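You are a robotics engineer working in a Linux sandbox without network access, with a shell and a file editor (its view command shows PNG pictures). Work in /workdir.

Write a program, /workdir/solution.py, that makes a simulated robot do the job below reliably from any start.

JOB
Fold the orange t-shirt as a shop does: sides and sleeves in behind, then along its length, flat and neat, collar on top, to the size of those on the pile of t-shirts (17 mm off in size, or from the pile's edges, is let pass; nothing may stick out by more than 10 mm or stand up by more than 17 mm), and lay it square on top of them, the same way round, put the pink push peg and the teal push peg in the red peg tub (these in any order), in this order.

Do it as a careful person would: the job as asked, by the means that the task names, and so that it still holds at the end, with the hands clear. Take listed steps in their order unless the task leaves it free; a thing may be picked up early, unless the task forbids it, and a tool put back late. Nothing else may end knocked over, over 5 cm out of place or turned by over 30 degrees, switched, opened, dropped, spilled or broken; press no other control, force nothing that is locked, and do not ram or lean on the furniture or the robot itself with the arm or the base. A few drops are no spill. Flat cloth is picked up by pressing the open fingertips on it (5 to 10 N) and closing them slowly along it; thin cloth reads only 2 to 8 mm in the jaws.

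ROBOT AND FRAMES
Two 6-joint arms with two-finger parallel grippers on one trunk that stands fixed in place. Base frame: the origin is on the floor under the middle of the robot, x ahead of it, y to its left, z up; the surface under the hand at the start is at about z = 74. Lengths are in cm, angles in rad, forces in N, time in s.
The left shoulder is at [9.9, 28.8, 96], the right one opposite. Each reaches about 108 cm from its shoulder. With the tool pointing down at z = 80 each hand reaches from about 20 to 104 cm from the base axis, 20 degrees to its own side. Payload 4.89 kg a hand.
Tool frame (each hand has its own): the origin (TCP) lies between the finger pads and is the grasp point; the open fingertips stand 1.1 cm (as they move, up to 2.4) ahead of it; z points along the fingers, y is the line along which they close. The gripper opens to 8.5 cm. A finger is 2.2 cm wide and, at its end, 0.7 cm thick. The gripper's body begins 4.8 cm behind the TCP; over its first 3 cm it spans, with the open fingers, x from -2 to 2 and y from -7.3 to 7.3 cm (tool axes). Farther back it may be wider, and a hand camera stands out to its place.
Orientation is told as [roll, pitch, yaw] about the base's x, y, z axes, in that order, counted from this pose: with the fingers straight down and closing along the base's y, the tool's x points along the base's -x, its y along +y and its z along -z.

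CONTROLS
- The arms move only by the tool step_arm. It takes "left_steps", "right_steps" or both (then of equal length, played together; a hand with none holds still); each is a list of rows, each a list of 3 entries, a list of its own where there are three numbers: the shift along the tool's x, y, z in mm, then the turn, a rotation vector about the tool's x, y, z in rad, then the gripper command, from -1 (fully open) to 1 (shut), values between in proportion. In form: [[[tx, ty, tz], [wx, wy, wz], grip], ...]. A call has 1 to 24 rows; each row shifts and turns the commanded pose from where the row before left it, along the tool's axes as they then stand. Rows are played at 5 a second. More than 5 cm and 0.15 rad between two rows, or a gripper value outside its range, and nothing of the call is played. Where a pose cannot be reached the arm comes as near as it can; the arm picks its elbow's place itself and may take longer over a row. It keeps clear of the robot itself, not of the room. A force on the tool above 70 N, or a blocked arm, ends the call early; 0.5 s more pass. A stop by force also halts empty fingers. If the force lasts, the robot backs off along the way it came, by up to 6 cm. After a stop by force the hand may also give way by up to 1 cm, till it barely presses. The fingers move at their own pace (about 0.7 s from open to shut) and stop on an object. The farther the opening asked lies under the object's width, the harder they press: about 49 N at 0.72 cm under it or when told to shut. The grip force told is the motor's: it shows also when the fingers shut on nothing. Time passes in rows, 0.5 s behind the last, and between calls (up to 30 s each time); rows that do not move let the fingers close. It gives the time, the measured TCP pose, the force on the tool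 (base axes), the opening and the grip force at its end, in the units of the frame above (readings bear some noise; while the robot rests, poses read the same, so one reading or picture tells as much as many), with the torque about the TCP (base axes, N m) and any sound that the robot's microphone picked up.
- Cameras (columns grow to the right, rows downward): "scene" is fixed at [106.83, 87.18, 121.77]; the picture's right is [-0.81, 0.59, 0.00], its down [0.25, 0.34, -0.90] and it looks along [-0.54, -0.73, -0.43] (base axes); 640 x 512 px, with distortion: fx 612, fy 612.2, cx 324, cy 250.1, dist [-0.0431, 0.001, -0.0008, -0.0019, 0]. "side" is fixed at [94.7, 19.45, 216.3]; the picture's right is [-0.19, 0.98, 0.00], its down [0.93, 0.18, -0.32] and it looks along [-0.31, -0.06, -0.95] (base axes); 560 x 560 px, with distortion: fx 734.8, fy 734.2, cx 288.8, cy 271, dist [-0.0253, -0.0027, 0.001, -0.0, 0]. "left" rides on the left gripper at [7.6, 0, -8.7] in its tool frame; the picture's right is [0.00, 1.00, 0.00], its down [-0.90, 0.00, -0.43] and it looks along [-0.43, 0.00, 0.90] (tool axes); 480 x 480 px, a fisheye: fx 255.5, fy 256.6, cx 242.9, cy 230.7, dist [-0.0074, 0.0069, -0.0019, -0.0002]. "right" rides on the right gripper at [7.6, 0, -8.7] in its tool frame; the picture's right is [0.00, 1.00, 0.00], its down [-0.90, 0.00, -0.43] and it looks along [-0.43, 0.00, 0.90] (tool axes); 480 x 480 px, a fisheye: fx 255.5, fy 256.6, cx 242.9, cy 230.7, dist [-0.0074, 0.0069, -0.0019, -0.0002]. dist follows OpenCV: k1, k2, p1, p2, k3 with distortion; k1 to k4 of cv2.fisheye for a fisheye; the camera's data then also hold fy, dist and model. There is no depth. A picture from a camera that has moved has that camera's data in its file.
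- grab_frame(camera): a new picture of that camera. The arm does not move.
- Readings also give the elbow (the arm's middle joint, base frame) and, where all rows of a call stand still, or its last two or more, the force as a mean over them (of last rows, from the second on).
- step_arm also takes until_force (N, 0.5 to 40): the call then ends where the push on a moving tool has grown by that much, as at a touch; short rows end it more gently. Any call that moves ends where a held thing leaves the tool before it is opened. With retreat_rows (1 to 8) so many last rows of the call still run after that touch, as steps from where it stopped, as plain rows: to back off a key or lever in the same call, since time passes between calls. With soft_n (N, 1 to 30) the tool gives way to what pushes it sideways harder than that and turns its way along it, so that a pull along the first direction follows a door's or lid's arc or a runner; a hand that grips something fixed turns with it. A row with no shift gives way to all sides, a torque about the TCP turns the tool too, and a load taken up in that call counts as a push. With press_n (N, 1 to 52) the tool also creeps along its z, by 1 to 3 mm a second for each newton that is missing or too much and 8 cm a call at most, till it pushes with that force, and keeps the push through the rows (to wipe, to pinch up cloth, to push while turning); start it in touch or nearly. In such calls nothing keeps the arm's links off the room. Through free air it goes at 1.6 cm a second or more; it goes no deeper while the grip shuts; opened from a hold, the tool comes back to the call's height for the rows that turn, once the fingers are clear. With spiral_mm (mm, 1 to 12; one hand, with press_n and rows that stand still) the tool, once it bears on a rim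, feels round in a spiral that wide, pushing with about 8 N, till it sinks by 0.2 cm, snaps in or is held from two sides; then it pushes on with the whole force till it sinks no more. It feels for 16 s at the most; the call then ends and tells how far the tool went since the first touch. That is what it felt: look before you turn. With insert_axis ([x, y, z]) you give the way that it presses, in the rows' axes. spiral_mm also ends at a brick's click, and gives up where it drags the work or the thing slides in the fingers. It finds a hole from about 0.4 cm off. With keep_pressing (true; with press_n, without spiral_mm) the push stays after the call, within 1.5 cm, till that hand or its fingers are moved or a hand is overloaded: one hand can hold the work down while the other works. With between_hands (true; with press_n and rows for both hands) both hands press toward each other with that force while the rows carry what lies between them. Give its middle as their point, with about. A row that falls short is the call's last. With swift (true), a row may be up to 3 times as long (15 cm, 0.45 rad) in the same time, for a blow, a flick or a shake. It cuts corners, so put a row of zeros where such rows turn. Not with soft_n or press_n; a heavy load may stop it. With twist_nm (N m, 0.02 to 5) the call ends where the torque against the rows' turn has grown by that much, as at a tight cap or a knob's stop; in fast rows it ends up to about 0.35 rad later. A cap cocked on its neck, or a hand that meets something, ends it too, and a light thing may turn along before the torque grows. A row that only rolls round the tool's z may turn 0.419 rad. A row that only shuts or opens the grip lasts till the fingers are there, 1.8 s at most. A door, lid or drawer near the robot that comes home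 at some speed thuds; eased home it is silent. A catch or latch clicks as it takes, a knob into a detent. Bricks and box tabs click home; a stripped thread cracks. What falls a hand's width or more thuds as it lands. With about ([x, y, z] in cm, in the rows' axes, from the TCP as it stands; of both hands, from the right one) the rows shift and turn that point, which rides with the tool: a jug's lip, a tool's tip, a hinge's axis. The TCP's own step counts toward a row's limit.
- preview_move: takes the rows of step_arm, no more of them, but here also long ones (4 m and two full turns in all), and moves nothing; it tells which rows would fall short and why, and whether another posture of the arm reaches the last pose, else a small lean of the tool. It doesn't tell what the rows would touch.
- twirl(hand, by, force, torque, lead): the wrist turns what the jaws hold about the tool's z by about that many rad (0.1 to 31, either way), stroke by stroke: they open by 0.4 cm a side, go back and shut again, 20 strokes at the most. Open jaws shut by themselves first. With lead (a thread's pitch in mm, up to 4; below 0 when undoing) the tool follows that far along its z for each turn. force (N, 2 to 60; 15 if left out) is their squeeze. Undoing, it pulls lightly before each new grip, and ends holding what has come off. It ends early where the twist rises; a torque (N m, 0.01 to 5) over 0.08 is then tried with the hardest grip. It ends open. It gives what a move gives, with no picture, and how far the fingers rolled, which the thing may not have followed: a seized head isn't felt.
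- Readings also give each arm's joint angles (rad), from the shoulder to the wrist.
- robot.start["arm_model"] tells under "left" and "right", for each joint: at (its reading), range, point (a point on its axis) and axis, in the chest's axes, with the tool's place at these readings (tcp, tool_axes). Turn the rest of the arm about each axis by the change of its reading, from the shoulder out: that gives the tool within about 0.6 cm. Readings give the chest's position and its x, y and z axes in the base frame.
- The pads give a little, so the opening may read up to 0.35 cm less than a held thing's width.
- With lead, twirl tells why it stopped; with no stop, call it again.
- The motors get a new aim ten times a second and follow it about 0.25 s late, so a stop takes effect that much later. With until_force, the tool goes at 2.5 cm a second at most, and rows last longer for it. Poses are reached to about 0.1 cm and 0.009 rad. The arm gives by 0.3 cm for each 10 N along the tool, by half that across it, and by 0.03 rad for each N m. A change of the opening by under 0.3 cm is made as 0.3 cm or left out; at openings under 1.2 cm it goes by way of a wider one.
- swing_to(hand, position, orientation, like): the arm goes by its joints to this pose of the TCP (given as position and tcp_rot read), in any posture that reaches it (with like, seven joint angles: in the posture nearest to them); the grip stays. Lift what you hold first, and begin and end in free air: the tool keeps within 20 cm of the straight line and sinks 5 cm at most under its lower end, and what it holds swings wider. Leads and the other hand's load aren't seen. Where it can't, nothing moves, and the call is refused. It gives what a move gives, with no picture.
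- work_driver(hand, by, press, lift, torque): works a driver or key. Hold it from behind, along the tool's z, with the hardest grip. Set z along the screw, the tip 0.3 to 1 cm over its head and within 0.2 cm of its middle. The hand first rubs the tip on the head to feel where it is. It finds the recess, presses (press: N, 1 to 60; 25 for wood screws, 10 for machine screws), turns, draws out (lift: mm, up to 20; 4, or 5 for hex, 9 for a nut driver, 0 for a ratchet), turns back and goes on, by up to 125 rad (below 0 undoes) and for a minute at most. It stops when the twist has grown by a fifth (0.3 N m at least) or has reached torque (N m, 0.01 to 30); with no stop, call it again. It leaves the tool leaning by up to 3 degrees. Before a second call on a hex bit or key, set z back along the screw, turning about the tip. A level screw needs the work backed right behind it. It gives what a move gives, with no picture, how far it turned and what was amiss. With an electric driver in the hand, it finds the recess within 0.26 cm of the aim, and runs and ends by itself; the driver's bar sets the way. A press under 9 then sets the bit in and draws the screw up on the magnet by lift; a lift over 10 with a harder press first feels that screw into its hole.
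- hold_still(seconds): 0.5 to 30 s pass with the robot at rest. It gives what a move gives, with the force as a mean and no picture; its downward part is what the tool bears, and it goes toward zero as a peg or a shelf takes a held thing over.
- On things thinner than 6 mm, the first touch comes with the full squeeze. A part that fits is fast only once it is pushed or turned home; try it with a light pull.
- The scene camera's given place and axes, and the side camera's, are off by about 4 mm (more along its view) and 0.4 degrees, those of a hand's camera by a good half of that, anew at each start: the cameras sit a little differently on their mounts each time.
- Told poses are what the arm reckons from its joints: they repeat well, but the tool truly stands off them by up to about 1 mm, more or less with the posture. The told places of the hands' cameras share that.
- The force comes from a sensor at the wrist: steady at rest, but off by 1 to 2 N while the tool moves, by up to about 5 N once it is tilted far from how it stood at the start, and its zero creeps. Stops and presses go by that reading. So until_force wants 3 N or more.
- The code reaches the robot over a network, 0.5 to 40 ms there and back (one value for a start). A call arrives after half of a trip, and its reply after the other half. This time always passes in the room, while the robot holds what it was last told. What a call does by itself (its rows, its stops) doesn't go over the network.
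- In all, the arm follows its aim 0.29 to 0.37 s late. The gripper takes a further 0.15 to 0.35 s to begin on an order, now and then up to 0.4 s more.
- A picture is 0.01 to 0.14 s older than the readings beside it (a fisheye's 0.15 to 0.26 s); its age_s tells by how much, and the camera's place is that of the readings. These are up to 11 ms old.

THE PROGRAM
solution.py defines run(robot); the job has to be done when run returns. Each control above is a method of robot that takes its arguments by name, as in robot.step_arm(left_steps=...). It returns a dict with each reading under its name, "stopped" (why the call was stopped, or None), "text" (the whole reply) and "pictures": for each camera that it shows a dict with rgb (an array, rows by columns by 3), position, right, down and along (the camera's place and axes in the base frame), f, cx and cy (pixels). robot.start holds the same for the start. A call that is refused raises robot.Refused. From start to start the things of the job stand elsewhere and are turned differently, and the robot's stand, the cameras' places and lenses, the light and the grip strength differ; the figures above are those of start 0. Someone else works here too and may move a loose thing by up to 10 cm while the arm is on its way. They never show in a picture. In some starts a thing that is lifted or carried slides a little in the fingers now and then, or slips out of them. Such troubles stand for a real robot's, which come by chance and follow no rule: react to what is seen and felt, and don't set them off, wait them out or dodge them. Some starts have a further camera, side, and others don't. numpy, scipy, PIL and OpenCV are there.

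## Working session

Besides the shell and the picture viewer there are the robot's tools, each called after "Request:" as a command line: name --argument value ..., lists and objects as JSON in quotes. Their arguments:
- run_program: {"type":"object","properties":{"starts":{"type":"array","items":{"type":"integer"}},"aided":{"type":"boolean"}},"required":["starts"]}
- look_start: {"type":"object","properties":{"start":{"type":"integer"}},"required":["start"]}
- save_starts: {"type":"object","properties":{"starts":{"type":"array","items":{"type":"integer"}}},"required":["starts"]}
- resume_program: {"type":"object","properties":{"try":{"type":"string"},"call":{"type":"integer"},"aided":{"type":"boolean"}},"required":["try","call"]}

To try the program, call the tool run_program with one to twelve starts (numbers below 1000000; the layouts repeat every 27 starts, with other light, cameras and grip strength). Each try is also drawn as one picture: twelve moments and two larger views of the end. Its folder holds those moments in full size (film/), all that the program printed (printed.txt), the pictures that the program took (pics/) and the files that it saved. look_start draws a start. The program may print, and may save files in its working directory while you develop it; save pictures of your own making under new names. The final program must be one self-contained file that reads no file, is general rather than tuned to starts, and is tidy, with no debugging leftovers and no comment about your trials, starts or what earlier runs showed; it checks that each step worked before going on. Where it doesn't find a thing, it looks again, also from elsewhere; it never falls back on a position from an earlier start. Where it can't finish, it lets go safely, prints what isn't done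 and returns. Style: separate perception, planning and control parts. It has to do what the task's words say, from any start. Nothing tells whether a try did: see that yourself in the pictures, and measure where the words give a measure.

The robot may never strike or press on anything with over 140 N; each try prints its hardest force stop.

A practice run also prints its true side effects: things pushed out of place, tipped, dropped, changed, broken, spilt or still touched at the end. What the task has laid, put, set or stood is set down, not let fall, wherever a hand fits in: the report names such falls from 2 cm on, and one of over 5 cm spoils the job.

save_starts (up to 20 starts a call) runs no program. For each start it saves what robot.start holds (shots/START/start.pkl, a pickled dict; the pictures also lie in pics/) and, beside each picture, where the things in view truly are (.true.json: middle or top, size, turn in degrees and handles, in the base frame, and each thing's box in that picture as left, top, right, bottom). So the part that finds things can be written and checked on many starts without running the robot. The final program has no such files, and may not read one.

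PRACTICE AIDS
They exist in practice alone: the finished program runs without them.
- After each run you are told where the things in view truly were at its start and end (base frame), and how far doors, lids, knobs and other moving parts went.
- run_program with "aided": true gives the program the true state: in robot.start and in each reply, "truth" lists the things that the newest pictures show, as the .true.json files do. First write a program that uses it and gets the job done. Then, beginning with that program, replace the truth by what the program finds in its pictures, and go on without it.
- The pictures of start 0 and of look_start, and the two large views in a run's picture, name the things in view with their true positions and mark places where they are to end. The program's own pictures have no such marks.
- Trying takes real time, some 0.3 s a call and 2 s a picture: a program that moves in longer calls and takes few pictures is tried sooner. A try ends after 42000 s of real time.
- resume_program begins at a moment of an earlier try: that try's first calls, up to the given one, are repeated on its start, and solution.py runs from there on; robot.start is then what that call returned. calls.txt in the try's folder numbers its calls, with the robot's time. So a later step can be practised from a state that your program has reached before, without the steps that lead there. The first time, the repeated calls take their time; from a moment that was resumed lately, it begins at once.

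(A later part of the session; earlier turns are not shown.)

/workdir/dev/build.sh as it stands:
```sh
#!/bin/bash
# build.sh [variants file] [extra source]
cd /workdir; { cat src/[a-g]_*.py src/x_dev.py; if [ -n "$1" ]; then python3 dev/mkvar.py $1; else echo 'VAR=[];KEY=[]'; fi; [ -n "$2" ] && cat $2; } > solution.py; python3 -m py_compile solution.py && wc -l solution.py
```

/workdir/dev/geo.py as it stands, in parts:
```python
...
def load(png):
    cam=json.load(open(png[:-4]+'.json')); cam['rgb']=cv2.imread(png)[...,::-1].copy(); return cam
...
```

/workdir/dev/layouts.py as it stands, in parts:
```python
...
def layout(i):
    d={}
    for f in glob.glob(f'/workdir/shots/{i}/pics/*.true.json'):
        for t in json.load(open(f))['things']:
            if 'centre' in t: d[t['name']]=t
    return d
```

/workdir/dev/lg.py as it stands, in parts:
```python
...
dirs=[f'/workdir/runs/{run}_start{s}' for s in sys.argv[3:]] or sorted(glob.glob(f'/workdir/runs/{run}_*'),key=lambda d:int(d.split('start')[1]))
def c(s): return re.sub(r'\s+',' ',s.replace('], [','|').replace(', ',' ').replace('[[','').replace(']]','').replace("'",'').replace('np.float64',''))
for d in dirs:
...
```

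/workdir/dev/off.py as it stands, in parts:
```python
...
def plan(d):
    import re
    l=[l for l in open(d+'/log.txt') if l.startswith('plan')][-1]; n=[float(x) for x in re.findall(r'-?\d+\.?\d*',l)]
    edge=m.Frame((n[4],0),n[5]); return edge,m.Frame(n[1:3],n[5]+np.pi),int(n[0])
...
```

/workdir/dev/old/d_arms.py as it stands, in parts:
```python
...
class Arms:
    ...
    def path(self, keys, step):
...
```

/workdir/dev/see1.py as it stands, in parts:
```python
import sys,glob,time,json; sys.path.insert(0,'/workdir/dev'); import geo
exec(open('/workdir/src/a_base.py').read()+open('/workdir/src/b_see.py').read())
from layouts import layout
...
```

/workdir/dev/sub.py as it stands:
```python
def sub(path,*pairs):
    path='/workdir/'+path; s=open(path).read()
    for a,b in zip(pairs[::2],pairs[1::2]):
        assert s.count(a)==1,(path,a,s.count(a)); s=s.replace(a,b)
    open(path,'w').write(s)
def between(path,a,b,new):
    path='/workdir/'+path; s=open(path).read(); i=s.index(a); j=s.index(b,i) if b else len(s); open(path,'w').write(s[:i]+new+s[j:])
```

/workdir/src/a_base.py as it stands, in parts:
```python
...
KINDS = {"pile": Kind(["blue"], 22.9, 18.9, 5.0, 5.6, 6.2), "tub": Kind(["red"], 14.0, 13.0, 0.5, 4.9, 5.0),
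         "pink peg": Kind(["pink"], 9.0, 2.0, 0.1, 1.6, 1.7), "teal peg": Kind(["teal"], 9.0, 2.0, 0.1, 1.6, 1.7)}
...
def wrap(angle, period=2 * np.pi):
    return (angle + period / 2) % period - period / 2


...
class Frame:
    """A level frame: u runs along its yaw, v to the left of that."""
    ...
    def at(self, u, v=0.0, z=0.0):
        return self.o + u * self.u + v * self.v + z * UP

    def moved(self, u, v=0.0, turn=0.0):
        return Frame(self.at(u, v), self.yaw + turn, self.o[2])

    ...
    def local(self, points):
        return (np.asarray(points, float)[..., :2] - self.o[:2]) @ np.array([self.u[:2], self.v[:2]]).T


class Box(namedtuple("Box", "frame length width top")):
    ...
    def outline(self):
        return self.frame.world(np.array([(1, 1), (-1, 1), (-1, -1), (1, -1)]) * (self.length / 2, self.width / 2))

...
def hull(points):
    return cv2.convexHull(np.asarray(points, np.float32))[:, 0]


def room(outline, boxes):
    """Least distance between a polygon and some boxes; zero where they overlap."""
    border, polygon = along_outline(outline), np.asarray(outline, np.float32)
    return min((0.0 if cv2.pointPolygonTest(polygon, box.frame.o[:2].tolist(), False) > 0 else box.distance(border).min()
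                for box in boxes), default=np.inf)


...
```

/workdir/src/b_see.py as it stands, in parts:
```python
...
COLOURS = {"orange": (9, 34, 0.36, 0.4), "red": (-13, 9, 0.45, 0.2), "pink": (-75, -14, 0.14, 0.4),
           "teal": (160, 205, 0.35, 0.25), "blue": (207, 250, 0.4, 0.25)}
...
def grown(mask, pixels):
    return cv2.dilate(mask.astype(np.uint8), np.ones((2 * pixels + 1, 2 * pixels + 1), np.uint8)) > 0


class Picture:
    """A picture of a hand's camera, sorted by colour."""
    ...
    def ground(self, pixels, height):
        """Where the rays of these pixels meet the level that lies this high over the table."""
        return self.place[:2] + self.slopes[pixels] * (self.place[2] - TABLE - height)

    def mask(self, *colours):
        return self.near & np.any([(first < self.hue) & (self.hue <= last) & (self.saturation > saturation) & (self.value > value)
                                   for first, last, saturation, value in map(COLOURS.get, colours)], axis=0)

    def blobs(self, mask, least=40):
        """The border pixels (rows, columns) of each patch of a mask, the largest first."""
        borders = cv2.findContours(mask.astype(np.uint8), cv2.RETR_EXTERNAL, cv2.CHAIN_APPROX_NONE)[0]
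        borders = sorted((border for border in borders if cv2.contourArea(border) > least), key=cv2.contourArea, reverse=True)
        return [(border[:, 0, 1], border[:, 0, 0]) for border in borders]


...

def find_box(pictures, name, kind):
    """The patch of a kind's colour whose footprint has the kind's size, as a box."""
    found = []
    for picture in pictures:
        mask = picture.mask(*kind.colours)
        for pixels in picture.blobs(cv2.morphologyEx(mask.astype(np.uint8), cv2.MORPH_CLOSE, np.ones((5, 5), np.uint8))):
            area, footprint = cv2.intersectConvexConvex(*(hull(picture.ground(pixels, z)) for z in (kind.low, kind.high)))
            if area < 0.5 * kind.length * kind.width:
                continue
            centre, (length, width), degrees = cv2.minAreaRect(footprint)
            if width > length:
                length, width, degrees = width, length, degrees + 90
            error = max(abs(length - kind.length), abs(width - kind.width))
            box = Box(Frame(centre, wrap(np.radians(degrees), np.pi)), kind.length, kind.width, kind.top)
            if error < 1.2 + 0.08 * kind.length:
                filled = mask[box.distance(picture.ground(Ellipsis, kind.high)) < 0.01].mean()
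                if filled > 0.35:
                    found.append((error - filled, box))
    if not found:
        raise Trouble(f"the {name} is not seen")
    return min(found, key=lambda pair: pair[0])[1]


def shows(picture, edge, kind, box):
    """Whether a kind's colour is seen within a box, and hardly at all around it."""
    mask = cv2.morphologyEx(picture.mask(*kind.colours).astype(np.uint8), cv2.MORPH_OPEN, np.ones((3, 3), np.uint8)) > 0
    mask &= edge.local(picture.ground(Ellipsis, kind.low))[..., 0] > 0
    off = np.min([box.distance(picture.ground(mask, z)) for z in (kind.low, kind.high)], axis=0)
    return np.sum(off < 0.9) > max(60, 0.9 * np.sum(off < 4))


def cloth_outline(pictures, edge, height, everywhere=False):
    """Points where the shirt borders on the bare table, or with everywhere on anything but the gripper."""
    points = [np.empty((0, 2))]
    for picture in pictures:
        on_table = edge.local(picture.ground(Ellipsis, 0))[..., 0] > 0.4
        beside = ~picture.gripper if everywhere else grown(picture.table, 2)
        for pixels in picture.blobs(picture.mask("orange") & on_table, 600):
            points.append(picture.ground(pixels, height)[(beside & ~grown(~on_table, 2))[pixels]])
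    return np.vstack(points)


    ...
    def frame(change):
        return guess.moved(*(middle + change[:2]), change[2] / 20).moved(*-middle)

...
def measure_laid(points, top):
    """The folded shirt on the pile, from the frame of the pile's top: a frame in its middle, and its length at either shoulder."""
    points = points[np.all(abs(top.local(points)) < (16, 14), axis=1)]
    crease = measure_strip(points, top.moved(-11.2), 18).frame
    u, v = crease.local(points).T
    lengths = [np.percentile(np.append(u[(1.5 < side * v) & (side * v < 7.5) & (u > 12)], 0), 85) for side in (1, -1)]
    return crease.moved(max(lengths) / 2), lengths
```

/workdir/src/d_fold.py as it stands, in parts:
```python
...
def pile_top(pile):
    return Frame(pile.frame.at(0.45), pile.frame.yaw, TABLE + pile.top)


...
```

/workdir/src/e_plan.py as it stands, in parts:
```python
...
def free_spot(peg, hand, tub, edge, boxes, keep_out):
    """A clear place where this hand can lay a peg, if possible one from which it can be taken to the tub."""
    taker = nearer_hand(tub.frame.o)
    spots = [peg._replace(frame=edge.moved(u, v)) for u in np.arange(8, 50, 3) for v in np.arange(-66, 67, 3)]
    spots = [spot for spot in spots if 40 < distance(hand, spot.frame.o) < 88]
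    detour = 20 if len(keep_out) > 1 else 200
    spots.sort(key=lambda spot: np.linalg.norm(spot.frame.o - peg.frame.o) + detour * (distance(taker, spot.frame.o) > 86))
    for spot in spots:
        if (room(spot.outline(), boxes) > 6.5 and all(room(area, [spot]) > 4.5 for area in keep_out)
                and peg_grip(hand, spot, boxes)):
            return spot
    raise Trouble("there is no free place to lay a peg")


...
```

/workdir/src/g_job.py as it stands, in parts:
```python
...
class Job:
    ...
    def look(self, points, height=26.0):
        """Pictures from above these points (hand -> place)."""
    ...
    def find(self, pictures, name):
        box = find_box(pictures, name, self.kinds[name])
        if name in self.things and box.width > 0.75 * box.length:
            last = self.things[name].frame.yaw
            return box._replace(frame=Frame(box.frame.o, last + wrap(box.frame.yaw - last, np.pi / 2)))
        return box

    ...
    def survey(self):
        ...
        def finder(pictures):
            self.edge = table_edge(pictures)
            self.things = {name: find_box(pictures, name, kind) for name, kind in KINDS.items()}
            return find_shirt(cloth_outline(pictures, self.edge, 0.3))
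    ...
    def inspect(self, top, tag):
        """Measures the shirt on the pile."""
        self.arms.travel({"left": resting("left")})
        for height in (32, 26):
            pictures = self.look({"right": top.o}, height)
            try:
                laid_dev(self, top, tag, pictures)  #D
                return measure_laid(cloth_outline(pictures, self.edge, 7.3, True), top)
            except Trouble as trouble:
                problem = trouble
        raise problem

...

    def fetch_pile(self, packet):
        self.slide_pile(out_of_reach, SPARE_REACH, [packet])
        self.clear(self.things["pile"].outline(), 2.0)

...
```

```bash
cd /workdir; for s in 10 17 11; do awk -v s=$s '$1=="====="{p=($2==s)} p' /tmp/fk/log.txt | grep -v '^t=' | cut -c1-170 | tail -32; done
```

```text
  File "/workdir/solution.py", line 1394, in do_shirt
    self.neaten(pile_top(self.lay_on_pile(*self.take_packet(crease))))
    ~~~~~~~~~~~^^^^^^^^^^^^^^^^^^^^^^^^^^^^^^^^^^^^^^^^^^^^^^^^^^^^^^^
  File "/workdir/solution.py", line 1261, in neaten
    if PAR['N'].get('look', 1): self.inspect(top, 'T4')  #D
                                ~~~~~~~~~~~~^^^^^^^^^^^
  File "/workdir/solution.py", line 1257, in inspect
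    raise problem
  File "/workdir/solution.py", line 1253, in inspect
    laid_dev(self, top, tag, pictures)  #D
    ~~~~~~~~^^^^^^^^^^^^^^^^^^^^^^^^^^
  File "/workdir/solution.py", line 1465, in laid_dev
    F=job.aim_frame=top; keep(job,tag,'right'); state(job,tag); pts=cloth_outline(P,job.edge,7.3,True); m,L=measure_laid(pts,top); w=measure_strip(pts[np.all(abs(top.loca
                                                                                                            ~~~~~~~~~~~~^^^^^^^^^
  File "/workdir/solution.py", line 329, in measure_laid
    crease = measure_strip(points, top.moved(-11.2), 18).frame
             ~~~~~~~~~~~~~^^^^^^^^^^^^^^^^^^^^^^^^^^^^^^
  File "/workdir/solution.py", line 322, in measure_strip
    end = end_edge(points, frame)
  File "/workdir/solution.py", line 298, in end_edge
    return -straight_edge(points, frame.moved(0, 0, np.pi / 2), (-7, 7), 0, 4.5)
            ~~~~~~~~~~~~~^^^^^^^^^^^^^^^^^^^^^^^^^^^^^^^^^^^^^^^^^^^^^^^^^^^^^^^
  File "/workdir/solution.py", line 286, in straight_edge
    raise Trouble("an edge of the shirt is not where it should be")
sol.Trouble: an edge of the shirt is not where it should be

located pile [ 63.54 -41.47] -1.2 None
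noticed pile [ 72.69 -43.8   74.  ]
located pile [ 72.69 -43.8 ] -8.6 None
located teal peg [ 58.82 -57.  ] -0.1 None
located teal peg [ 58.77 -65.97] -0.3 None
located pile [ 72.93 -41.25] -8.0 None
Traceback (most recent call last):
  File "/workdir/solution.py", line 1404, in attempt
    step()
    ~~~~^^
  File "/workdir/solution.py", line 1394, in do_shirt
    self.neaten(pile_top(self.lay_on_pile(*self.take_packet(crease))))
    ~~~~~~~~~~~^^^^^^^^^^^^^^^^^^^^^^^^^^^^^^^^^^^^^^^^^^^^^^^^^^^^^^^
  File "/workdir/solution.py", line 1261, in neaten
    if PAR['N'].get('look', 1): self.inspect(top, 'T4')  #D
                                ~~~~~~~~~~~~^^^^^^^^^^^
  File "/workdir/solution.py", line 1257, in inspect
    raise problem
  File "/workdir/solution.py", line 1253, in inspect
    laid_dev(self, top, tag, pictures)  #D
    ~~~~~~~~^^^^^^^^^^^^^^^^^^^^^^^^^^
  File "/workdir/solution.py", line 1465, in laid_dev
    F=job.aim_frame=top; keep(job,tag,'right'); state(job,tag); pts=cloth_outline(P,job.edge,7.3,True); m,L=measure_laid(pts,top); w=measure_strip(pts[np.all(abs(top.loca
                                                                                                            ~~~~~~~~~~~~^^^^^^^^^
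  File "/workdir/solution.py", line 329, in measure_laid
    crease = measure_strip(points, top.moved(-11.2), 18).frame
             ~~~~~~~~~~~~~^^^^^^^^^^^^^^^^^^^^^^^^^^^^^^
  File "/workdir/solution.py", line 322, in measure_strip
    end = end_edge(points, frame)
  File "/workdir/solution.py", line 298, in end_edge
    return -straight_edge(points, frame.moved(0, 0, np.pi / 2), (-7, 7), 0, 4.5)
            ~~~~~~~~~~~~~^^^^^^^^^^^^^^^^^^^^^^^^^^^^^^^^^^^^^^^^^^^^^^^^^^^^^^^
  File "/workdir/solution.py", line 286, in straight_edge
    raise Trouble("an edge of the shirt is not where it should be")
sol.Trouble: an edge of the shirt is not where it should be

located pile [ 68.62 -37.21] 2.0 None
located pile [ 74.06 -38.09] -2.2 None
===== 11
{}
measured A4 [83.79 -6.49] -180.0 hem 16.6 cuff [29.77 22.81] 26 None
measured B4 [83.79 -6.43] -179.9 w [18.52 18.54 18.55 18.58] skew -0.04 None
located pile [ 71.81 -52.39] -4.9 None
located teal peg [ 52.08 -46.39] 50.0 None
TROUBLE there is no free place to lay a peg
Traceback (most recent call last):
  File "/workdir/solution.py", line 1404, in attempt
    step()
    ~~~~^^
  File "/workdir/solution.py", line 1393, in do_shirt
    self.fetch_pile(packet_box(crease.moved(-19.5)))
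    ~~~~~~~~~~~~~~~^^^^^^^^^^^^^^^^^^^^^^^^^^^^^^^^^
  File "/workdir/solution.py", line 1299, in fetch_pile
    self.slide_pile(out_of_reach, SPARE_REACH, [packet])
    ~~~~~~~~~~~~~~~^^^^^^^^^^^^^^^^^^^^^^^^^^^^^^^^^^^^^
  File "/workdir/solution.py", line 1289, in slide_pile
    self.clear(push.swept, 1.5, push.after._replace(length=pile.length + 16, width=pile.width + 16).outline())
    ~~~~~~~~~~^^^^^^^^^^^^^^^^^^^^^^^^^^^^^^^^^^^^^^^^^^^^^^^^^^^^^^^^^^^^^^^^^^^^^^^^^^^^^^^^^^^^^^^^^^^^^^^^
  File "/workdir/solution.py", line 1374, in clear
    self.shift_peg(name, [area, *keep_out, *self.cloth])
    ~~~~~~~~~~~~~~^^^^^^^^^^^^^^^^^^^^^^^^^^^^^^^^^^^^^^
  File "/workdir/solution.py", line 1363, in shift_peg
    self.move_peg(name, hand, free_spot(peg, hand, self.things["tub"], self.edge, self.boxes(name), keep_out))
                              ~~~~~~~~~^^^^^^^^^^^^^^^^^^^^^^^^^^^^^^^^^^^^^^^^^^^^^^^^^^^^^^^^^^^^^^^^^^^^^^
  File "/workdir/solution.py", line 819, in free_spot
    raise Trouble("there is no free place to lay a peg")
sol.Trouble: there is no free place to lay a peg
```

```bash
cd /workdir; cat > /tmp/ed3.py <<'EOF'
from sub import sub, between
sub('src/b_see.py','''        on_table = edge.local(picture.ground(Ellipsis, 0))[..., 0] > 0.4
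        beside''','''        on_table = edge.local(picture.ground(Ellipsis, height))[..., 0] > 0.4
        beside''')
sub('src/g_job.py','''        for height in (32, 26):
            pictures = self.look({"right": top.o}, height)
''','''        for u in (-2, -9):
            pictures = self.look({"right": top.at(u)}, 32)
''','''    def fetch_pile(self, packet):
''','''    def fetch_pile(self, packet):
        self.cloth = [hull(packet.outline())]
''')
sub('src/e_plan.py','''    for spot in spots:
        if (room(spot.outline(), boxes) > 6.5 and all(room(area, [spot]) > 4.5 for area in keep_out)
''','''    for margin, spot in product((4.5, 3.0), spots):
        if (room(spot.outline(), boxes) > 2 * margin - 2.5 and all(room(area, [spot]) > margin for area in keep_out)
''')
EOF
PYTHONPATH=dev python3 /tmp/ed3.py; dev/build.sh; time python3 dev/fake3.py 10 11 17 15
cat > /tmp/t2.py <<'EOF'
import sys; sys.path.insert(0,'/workdir/dev'); from off import *; from reach1 import EDGE
import pickle,os
out=[]
for s in sorted(map(int,os.listdir('/workdir/shots'))):
    S=pickle.load(open(f'/workdir/shots/{s}/start.pkl','rb')); r=[]
    for h in m.HANDS:
        P=m.Picture(S['pictures'][h]); off=P.near&(P.x<EDGE[s%27]-1.5); r.append(round(float(P.mask('orange')[off].mean()),2))
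    out.append((s,max(r)))
print(out)
from layouts import layout
print([ (layout(i).get('folded blue t-shirt') or {}).get('yaw') for i in range(27)])
EOF
python3 /tmp/t2.py
```

```text
1475 solution.py
10 t268 calls 129 pics 50 stage 4 pile 0.6 pegs [[-0.0, 1.9], [0.0, -1.9]] [] 11s
11 t241 calls 111 pics 44 stage 4 pile 0.7 pegs [[0.0, 1.9], [0.1, -1.8]] [] 10s
17 t242 calls 115 pics 45 stage 4 pile 1.7 pegs [[0.0, -1.9], [-0.0, 1.9]] [] 8s
15 t223 calls 104 pics 39 stage 4 pile 0.6 pegs [[0.0, -1.9], [-0.0, 1.9]] ['pile high'] 7s
[(0, 0.84), (1, 0.83), (2, 0.83), (3, 0.85), (4, 0.87), (5, 0.81), (6, 0.75), (7, 0.81), (8, 0.85), (9, 0.89), (10, 0.89), (11, 0.86), (12, 0.88), (13, 0.86), (14, 0.88), (15, 0.83), (16, 0.87), (17, 0.87), (18, 0.88), (19, 0.83), (20, 0.84), (21, 0.7), (22, 0.86), (23, 0.83), (24, 0.84), (25, 0.84), (26, 0.73), (27, 0.83), (32, 0.84), (34, 0.72), (42, 0.83), (47, 0.83), (50, 0.84), (52, 0.54), (59, 0.77), (74, 0.8), (86, 0.73), (113, 0.72), (140, 0.84), (167, 0.71), (194, 0.74), (221, 0.73), (248, 0.7), (275, 0.83), (302, 0.68)]
[None, -98.0, None, -109.0, -105.0, -60.0, -80.0, -70.0, -83.0, None, None, -95.0, None, -59.0, None, None, -108.0, -92.0, -82.0, None, -91.0, -110.0, -74.0, None, None, -93.0, -77.0]
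real	0m36.954s
user	0m36.588s
sys	0m0.764s
```

```bash
cd /workdir; cat > /tmp/ed4.py <<'EOF'
from sub import sub, between
sub('src/b_see.py','''        on_table = edge.local(picture.ground(Ellipsis, height))[..., 0] > 0.4
        beside''','''        on_table = edge.local(picture.ground(Ellipsis, 0))[..., 0] > 0.4
        beside''')
sub('src/g_job.py','for u in (-2, -9):','for u in (0, -6, -12):')
EOF
PYTHONPATH=dev python3 /tmp/ed4.py; dev/build.sh; time python3 dev/fake3.py 10 17; grep -E "measured (T2|T4|N1)" /tmp/fk/log.txt
cat > /tmp/t3.py <<'EOF'
import sys; sys.path.insert(0,'/workdir/dev'); from off import *
np.set_printoptions(precision=2,suppress=True)
for d in sorted(glob.glob('/workdir/runs/01[67]_*')):
    try: edge,_,_=plan(d)
    except Exception: continue
    for tag in ('T4','T7','T8'):
        p=f'{d}/x_{tag}_right.png'
        try: c=cam(p)
        except Exception: continue
        P=m.Picture(c); x,y,z,yaw=c['frame']; F=m.Frame((x,y),yaw,80.2).moved(.45); tr=c['truth']; tr=tr['things'] if isinstance(tr,dict) else tr
        t=[t for t in tr if t['name']=='folded blue t-shirt']
        try: b=m.find_box([P],'pile',m.TOPPED_PILE); bb=(F.local(b.frame.o),round(np.degrees(m.wrap(b.frame.yaw-F.yaw,np.pi/2)),1))
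        except m.Trouble: bb=None
        try: l,L=m.measure_laid(m.cloth_outline([P],edge,7.3,True),F); ll=(F.local(l.o),round(np.degrees(m.wrap(l.yaw-F.yaw)),1),np.array(L))
        except m.Trouble: ll=None
        print(d[-12:],tag,'box',bb,'laid',ll,'true',t and F.local(t[0]['centre']))
    for h in m.HANDS:
        try: c=cam(f'{d}/x_T2_{h}.png')
        except Exception: continue
        x,y,z,yaw=c['frame']; F=m.Frame((x,y),yaw)
        try: b=m.find_box([m.Picture(c)],'pile',m.KINDS['pile']); print('    T2',h,F.local(b.frame.o),round(np.degrees(m.wrap(b.frame.yaw-F.yaw,np.pi/2)),1))
        except m.Trouble: print('    T2',h,None)
EOF
python3 /tmp/t3.py | sed 's/array//g;s/np.float64//g'
```

```text
1475 solution.py
10 t273 calls 133 pics 54 stage 4 pile 0.6 pegs [[0.0, 1.9], [0.0, -1.9]] [] 11s
17 t247 calls 119 pics 49 stage 4 pile 1.7 pegs [[0.0, -1.9], [-0.0, 1.9]] [] 8s
measured T2 0.33243198421153913
measured T4 [-0.13 -0.01] -0.1 len [23.61 23.64] w [19.36 19.37 19.37] pile None
measured N1 [-0.13 -0.  ] -0.1 len [23.61 23.65] w [19.38 19.38 19.37] pile None
measured T2 0.3253424367491908
measured T4 [-0.15 -0.  ] 0.0 len [23.64 23.64] w [19.35 19.38 19.42] pile None
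measured N1 [-0.15 -0.01] -0.0 len [23.67 23.64] w [19.36 19.37 19.38] pile None
s/016_start1 T4 box (([-1.19, -0.  ]), (-1.7)) laid (([-1.06, -0.03]), (0.2), ([20.24, 19.77])) true [-0.07  0.05]
    T2 left [ 0.88 -0.68] 2.1
    T2 right [ 0.45 -0.  ] -2.7
s/016_start2 T4 box (([-0.26,  0.54]), (-4.9)) laid (([0.05, 0.54]), (-4.0), ([21.14, 20.09])) true [0.13 0.09]
    T2 left [ 0.15 -0.05] 1.2
    T2 right [ 0.33 -0.12] -3.4
/016_start20 T4 box (([0.24, 0.46]), (-4.9)) laid (([0.85, 0.38]), (-3.9), ([20.  , 19.35])) true [-0.18  0.09]
    T2 left [-0.14 -0.01] 1.2
    T2 right [0.19 0.05] -3.5
/016_start32 T4 box (([-0.75, -0.07]), (-0.2)) laid (([-0.21, -0.07]), (0.5), ([19.7 , 19.31])) true [-0.3  -0.05]
    T2 left [ 0.01 -0.56] 0.9
    T2 right None
s/016_start5 T4 box (([-0.26, -0.4 ]), (0.6)) laid (([ 0.12, -0.37]), (1.7), ([20.48, 19.73])) true [-0.47  0.22]
    T2 left [-0.14  0.23] 2.0
    T2 right [-0.01  0.4 ] -2.9
/016_start59 T4 box (([ 0.01, -0.18]), (2.4)) laid (([ 0.31, -0.41]), (3.9), ([20.46, 20.64])) true [-0.3   0.08]
    T2 left [0.11 0.06] 1.1
    T2 right [0.15 0.18] -3.8
s/016_start9 T4 box None laid (([-2.9 ,  0.54]), (-5.3), ([17.99, 17.13])) true [-0.39  0.12]
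    T2 left None
    T2 right None
s/017_start0 T4 box (([-0.12,  0.73]), (-3.6)) laid (([0.22, 0.36]), (-6.0), ([17.65, 20.09])) true [-0.62 -0.21]
s/017_start0 T7 box (([-0.18,  0.61]), (-4.9)) laid (([-0.23,  0.47]), (-5.9), ([20.81, 21.1 ])) true [-0.62 -0.21]
    T2 left [-0.44 -0.17] 0.6
    T2 right [-0.48  0.  ] -4.0
/017_start13 T4 box (([-0.29,  0.15]), (-4.0)) laid (([-0.32,  0.05]), (-3.6), ([22.29, 22.75])) true [-0.2   0.21]
    T2 left [ 0.04 -0.54] 0.6
    T2 right [0.37 0.32] -3.5
/017_start17 T4 box (([-0.54, -0.36]), (-2.0)) laid (([-0.32, -0.14]), (-0.0), ([21.86, 21.4 ])) true [-0.15  0.47]
    T2 left [0.16 0.84] 1.4
    T2 right [1.11 0.32] -3.4
s/017_start2 T4 box None laid (([-0.08,  0.45]), (-2.7), ([18.81, 19.11])) true [0.08 0.03]
    T2 left [ 0.28 -0.07] 1.9
    T2 right [ 0.44 -0.2 ] -3.0
/017_start20 T4 box (([-0.  , -0.07]), (-2.6)) laid (([-0.02, -0.04]), (-1.1), ([22.22, 21.69])) true [-0.17  0.14]
/017_start20 T8 box (([ 0.71, -0.05]), (-3.1)) laid (([ 0.69, -0.04]), (-2.2), ([21.58, 21.12])) true [-0.17  0.14]
    T2 left [-0.05  0.24] 1.1
    T2 right [0.34 0.29] -3.6
/017_start24 T4 box (([-1.38,  0.02]), (-0.9)) laid (([-1.03,  0.01]), (-1.1), ([19.75, 19.7 ])) true [0.12 0.17]
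    T2 left [ 0.42 -0.63] 0.4
    T2 right [ 0.85 -0.12] -3.4
/017_start32 T4 box None laid None true [-0.32 -0.02]
/017_start32 T8 box None laid None true [-0.32 -0.02]
    T2 left None
    T2 right [-0.52 -0.31] -1.3
s/017_start5 T4 box (([-0.36, -0.09]), (-3.4)) laid (([-0.21, -0.26]), (-3.9), ([18.39, 20.81])) true [-0.46  0.3 ]
s/017_start5 T7 box (([-0.5 , -0.09]), (-1.9)) laid (([-0.49, -0.17]), (-3.7), ([19.23, 21.44])) true [-0.38  0.24]
s/017_start5 T8 box (([-0.08, -0.82]), (-1.1)) laid (([-0.  , -1.05]), (-4.3), ([19.35, 21.56])) true [-0.38  0.24]
    T2 left [0.06 0.31] 1.4
    T2 right [-0.35  0.38] -3.4
s/017_start7 T4 box None laid (([0.41, 1.94]), (-17.3), ([20.43, 22.56])) true [-0.42 -0.16]
    T2 left None
    T2 right [-0.62 -0.44] -0.5
real	0m20.344s
user	0m19.923s
sys	0m0.748s
```

```bash
cd /workdir; cat > /tmp/ed5.py <<'EOF'
from sub import sub, between
between('src/b_see.py','    def mask(self','    def blobs','''    def on_table(self, edge):
        return edge.local(self.ground(Ellipsis, 0))[..., 0] > 0.4

    def mask(self, colours, edge):
        """The pixels of some colours. Orange counts only over the table, since a wooden floor looks the same."""
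        mask = np.zeros_like(self.near)
        for colour in colours:
            first, last, saturation, value = COLOURS[colour]
            within = self.near & self.on_table(edge) if colour == "orange" else self.near
            mask |= within & (first < self.hue) & (self.hue <= last) & (self.saturation > saturation) & (self.value > value)
        return mask

''')
sub('src/b_see.py','def find_box(pictures, name, kind):','def find_box(pictures, edge, name, kind):',
'mask = picture.mask(*kind.colours)\n','mask = picture.mask(kind.colours, edge)\n',
'picture.mask(*kind.colours).astype','picture.mask(kind.colours, edge).astype',
'''        on_table = edge.local(picture.ground(Ellipsis, 0))[..., 0] > 0.4
        beside = ~picture.gripper if everywhere else grown(picture.table, 2)
        for pixels in picture.blobs(picture.mask("orange") & on_table, 600):
            points.append(picture.ground(pixels, height)[(beside & ~grown(~on_table, 2))[pixels]])
''','''        beside = (~picture.gripper if everywhere else grown(picture.table, 2)) & ~grown(~picture.on_table(edge), 2)
        for pixels in picture.blobs(picture.mask(["orange"], edge), 600):
            points.append(picture.ground(pixels, height)[beside[pixels]])
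''')
sub('src/g_job.py','find_box(pictures, name, self.kinds[name])','find_box(pictures, self.edge, name, self.kinds[name])','find_box(pictures, name, kind)','find_box(pictures, self.edge, name, kind)')
sub('src/d_fold.py','pile.frame.at(0.45)','pile.frame.at(0.25)')
EOF
PYTHONPATH=dev python3 /tmp/ed5.py; dev/build.sh; sed -i "s/m.find_box(\[P\],/m.find_box([P],edge,/; s/m.find_box(\[m.Picture(c)\],/m.find_box([m.Picture(c)],edge,/" /tmp/t3.py; python3 /tmp/t3.py | sed 's/array//g;s/np.float64//g' | grep "box None"; python3 dev/fake3.py 2 7 6 21 0 11 12 3 9 22 1 17
```

```text
1482 solution.py
s/016_start9 T4 box None laid (([-2.9 ,  0.54]), (-5.3), ([17.99, 17.13])) true [-0.39  0.12]
/017_start32 T4 box None laid None true [-0.32 -0.02]
/017_start32 T8 box None laid None true [-0.32 -0.02]
s/017_start7 T4 box None laid (([0.41, 1.94]), (-17.3), ([20.43, 22.56])) true [-0.42 -0.16]
2 t223 calls 104 pics 40 stage 4 pile 1.1 pegs [[0.0, -1.9], [-0.0, -1.9]] [] 8s
7 t209 calls 93 pics 36 stage 4 pile 0.6 pegs [[-0.0, -1.9], [-0.0, 1.9]] [] 7s
6 t232 calls 108 pics 45 stage 4 pile 0.5 pegs [[-0.0, -1.9], [0.0, 1.9]] [] 8s
21 t234 calls 112 pics 42 stage 4 pile 0.7 pegs [[0.0, 1.9], [0.0, -1.9]] [] 8s
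0 t184 calls 85 pics 31 stage 4 pile 0.0 pegs [[0.0, -1.9], [0.0, 1.9]] [] 7s
11 t241 calls 111 pics 44 stage 4 pile 0.7 pegs [[0.0, 1.9], [0.1, -1.9]] [] 10s
12 t221 calls 103 pics 39 stage 4 pile 0.5 pegs [[-0.0, -1.9], [0.0, 1.9]] [] 7s
3 t240 calls 115 pics 45 stage 4 pile 0.7 pegs [[0.0, -1.9], [0.0, 1.9]] [] 8s
9 t240 calls 113 pics 42 stage 4 pile 0.8 pegs [[0.0, -1.9], [-0.0, 1.9]] [] 9s
22 t242 calls 115 pics 45 stage 4 pile 0.6 pegs [[-0.0, 1.9], [0.0, -1.9]] [] 10s
1 t239 calls 109 pics 44 stage 4 pile 0.5 pegs [[0.0, -1.9], [0.0, 1.9]] [] 9s
17 t246 calls 119 pics 49 stage 4 pile 1.6 pegs [[-0.0, -1.9], [-0.0, 1.9]] [] 9s
```

```bash
cd /workdir; awk -v s=2 '$1=="====="{p=($2==s)} p' /tmp/fk/log.txt | cut -c1-150 | tail -48 | grep -v "^t=.*w8.50.*w8.50"
```

```text
t=149.7  | l [63.13, -37.84, 82.44] [-0.0, -0.475, -1.669] F[0.0, 0.0, 0.0] w8.50 g0 | r [58.1, -51.47, 82.38] [-0.0, -0.2, 1.198] F[0.0, 0.0, 0.0] w8
t=150.8  | l [63.08, -37.72, 92.52] [-0.0, -0.525, -1.619] F[0.0, 0.0, 0.0] w8.50 g0 | r [58.1, -51.48, 92.47] [-0.0, -0.2, 1.197] F[0.0, 0.0, 0.0] w8
measured N1 [-0.19  0.02] -0.0 len [23.51 23.49] w [19.38 19.39 19.4 ] pile None
located pile [ 55.94 -43.13] -21.4 None
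located pile [ 73.   -50.53] -22.6 None
located tub [73.11 31.5 ] 77.1 None
located pink peg [53.19 23.73] 49.4 None
t=186.3  | l [53.19, 23.72, 87.75] [-0.0, 0.0, 0.862] F[0.0, 0.0, 0.0] w4.40 g0 | r [52.0, -54.01, 104.39] [-0.0, -0.0, 0.0] F[0.0, 0.0, 0.0] w8.50 g0
t=187.4  | l [53.18, 23.73, 76.75] [-0.0, 0.0, 0.862] F[0.0, 0.0, 0.0] w4.40 g0 | r [52.0, -54.01, 104.39] [-0.0, -0.0, 0.0] F[0.0, 0.0, 0.0] w8.50 g0
t=188.7  | l [53.19, 23.72, 76.75] [-0.0, 0.0, 0.863] F[0.0, 0.0, 0.0] w1.90 g0 | r [52.0, -54.01, 104.39] [-0.0, -0.0, 0.0] F[0.0, 0.0, 0.0] w8.50 g0
t=191.2  | l [71.26, 31.93, 83.99] [-0.0, 0.0, 1.345] F[0.0, 0.0, 0.0] w1.90 g0 | r [52.0, -54.01, 104.39] [-0.0, -0.0, 0.0] F[0.0, 0.0, 0.0] w8.50 g0
t=192.9 touch | l [71.25, 31.92, 76.96] [-0.0, 0.0, 1.345] F[0.0, 0.0, 0.0] w1.90 g0 | r [52.0, -54.01, 104.39] [-0.0, -0.0, 0.0] F[0.0, 0.0, 0.0] w8.
t=194.0  | l [71.25, 31.92, 77.06] [-0.0, 0.0, 1.345] F[0.0, 0.0, 0.0] w3.00 g0 | r [52.0, -54.01, 104.39] [-0.0, -0.0, 0.0] F[0.0, 0.0, 0.0] w8.50 g0
t=195.3  | l [71.25, 31.93, 89.4] [-0.0, 0.0, 1.345] F[0.0, 0.0, 0.0] w3.00 g0 | r [52.0, -54.01, 104.39] [-0.0, -0.0, 0.0] F[0.0, 0.0, 0.0] w8.50 g0
located tub [73.09 31.5 ] 76.9 None
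located tub [73.1  31.49] 77.0 None
noticed pink peg [40.32 25.77 74.  ]
located teal peg [ 69.74 -14.97] -0.3 None
t=207.4  | l [69.74, -14.98, 87.77] [-0.0, 0.0, -0.005] F[0.0, 0.0, 0.0] w4.40 g0 | r [52.01, -54.0, 104.41] [-0.0, -0.0, 0.0] F[0.0, 0.0, 0.0] w8.50 
t=208.5  | l [69.73, -14.97, 76.75] [-0.0, 0.0, -0.005] F[0.0, 0.0, 0.0] w4.40 g0 | r [52.01, -54.0, 104.41] [-0.0, -0.0, 0.0] F[0.0, 0.0, 0.0] w8.50 
t=209.8  | l [69.74, -14.97, 76.75] [-0.0, 0.0, -0.005] F[0.0, 0.0, 0.0] w1.90 g0 | r [52.01, -54.0, 104.41] [-0.0, -0.0, 0.0] F[0.0, 0.0, 0.0] w8.50 
t=214.1  | l [71.26, 31.92, 83.98] [-0.0, 0.0, 1.343] F[0.0, 0.0, 0.0] w1.90 g0 | r [52.01, -54.0, 104.41] [-0.0, -0.0, 0.0] F[0.0, 0.0, 0.0] w8.50 g0
t=215.8 touch | l [71.25, 31.92, 76.95] [-0.0, 0.0, 1.343] F[0.0, 0.0, 0.0] w1.90 g0 | r [52.01, -54.0, 104.41] [-0.0, -0.0, 0.0] F[0.0, 0.0, 0.0] w8.
t=216.9  | l [71.25, 31.92, 77.05] [-0.0, 0.0, 1.343] F[0.0, 0.0, 0.0] w3.00 g0 | r [52.01, -54.0, 104.41] [-0.0, -0.0, 0.0] F[0.0, 0.0, 0.0] w8.50 g0
t=218.2  | l [71.25, 31.93, 89.4] [-0.0, 0.0, 1.343] F[0.0, 0.0, 0.0] w3.00 g0 | r [52.01, -54.0, 104.41] [-0.0, -0.0, 0.0] F[0.0, 0.0, 0.0] w8.50 g0
located tub [73.11 31.49] 77.0 None
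```

```bash
cd /workdir; cat > /tmp/ed6.py <<'EOF'
from sub import sub, between
sub('src/b_see.py','if error < 1.2 + 0.08 * kind.length:','if error < 1.2 + 0.08 * kind.length and edge.local(centre)[0] > 0.5:')
EOF
PYTHONPATH=dev python3 /tmp/ed6.py; dev/build.sh; python3 dev/fake3.py 2
```

```text
1482 solution.py
2 t223 calls 104 pics 40 stage 4 pile 1.1 pegs [[0.0, -1.9], [-0.0, 1.9]] [] 8s
```

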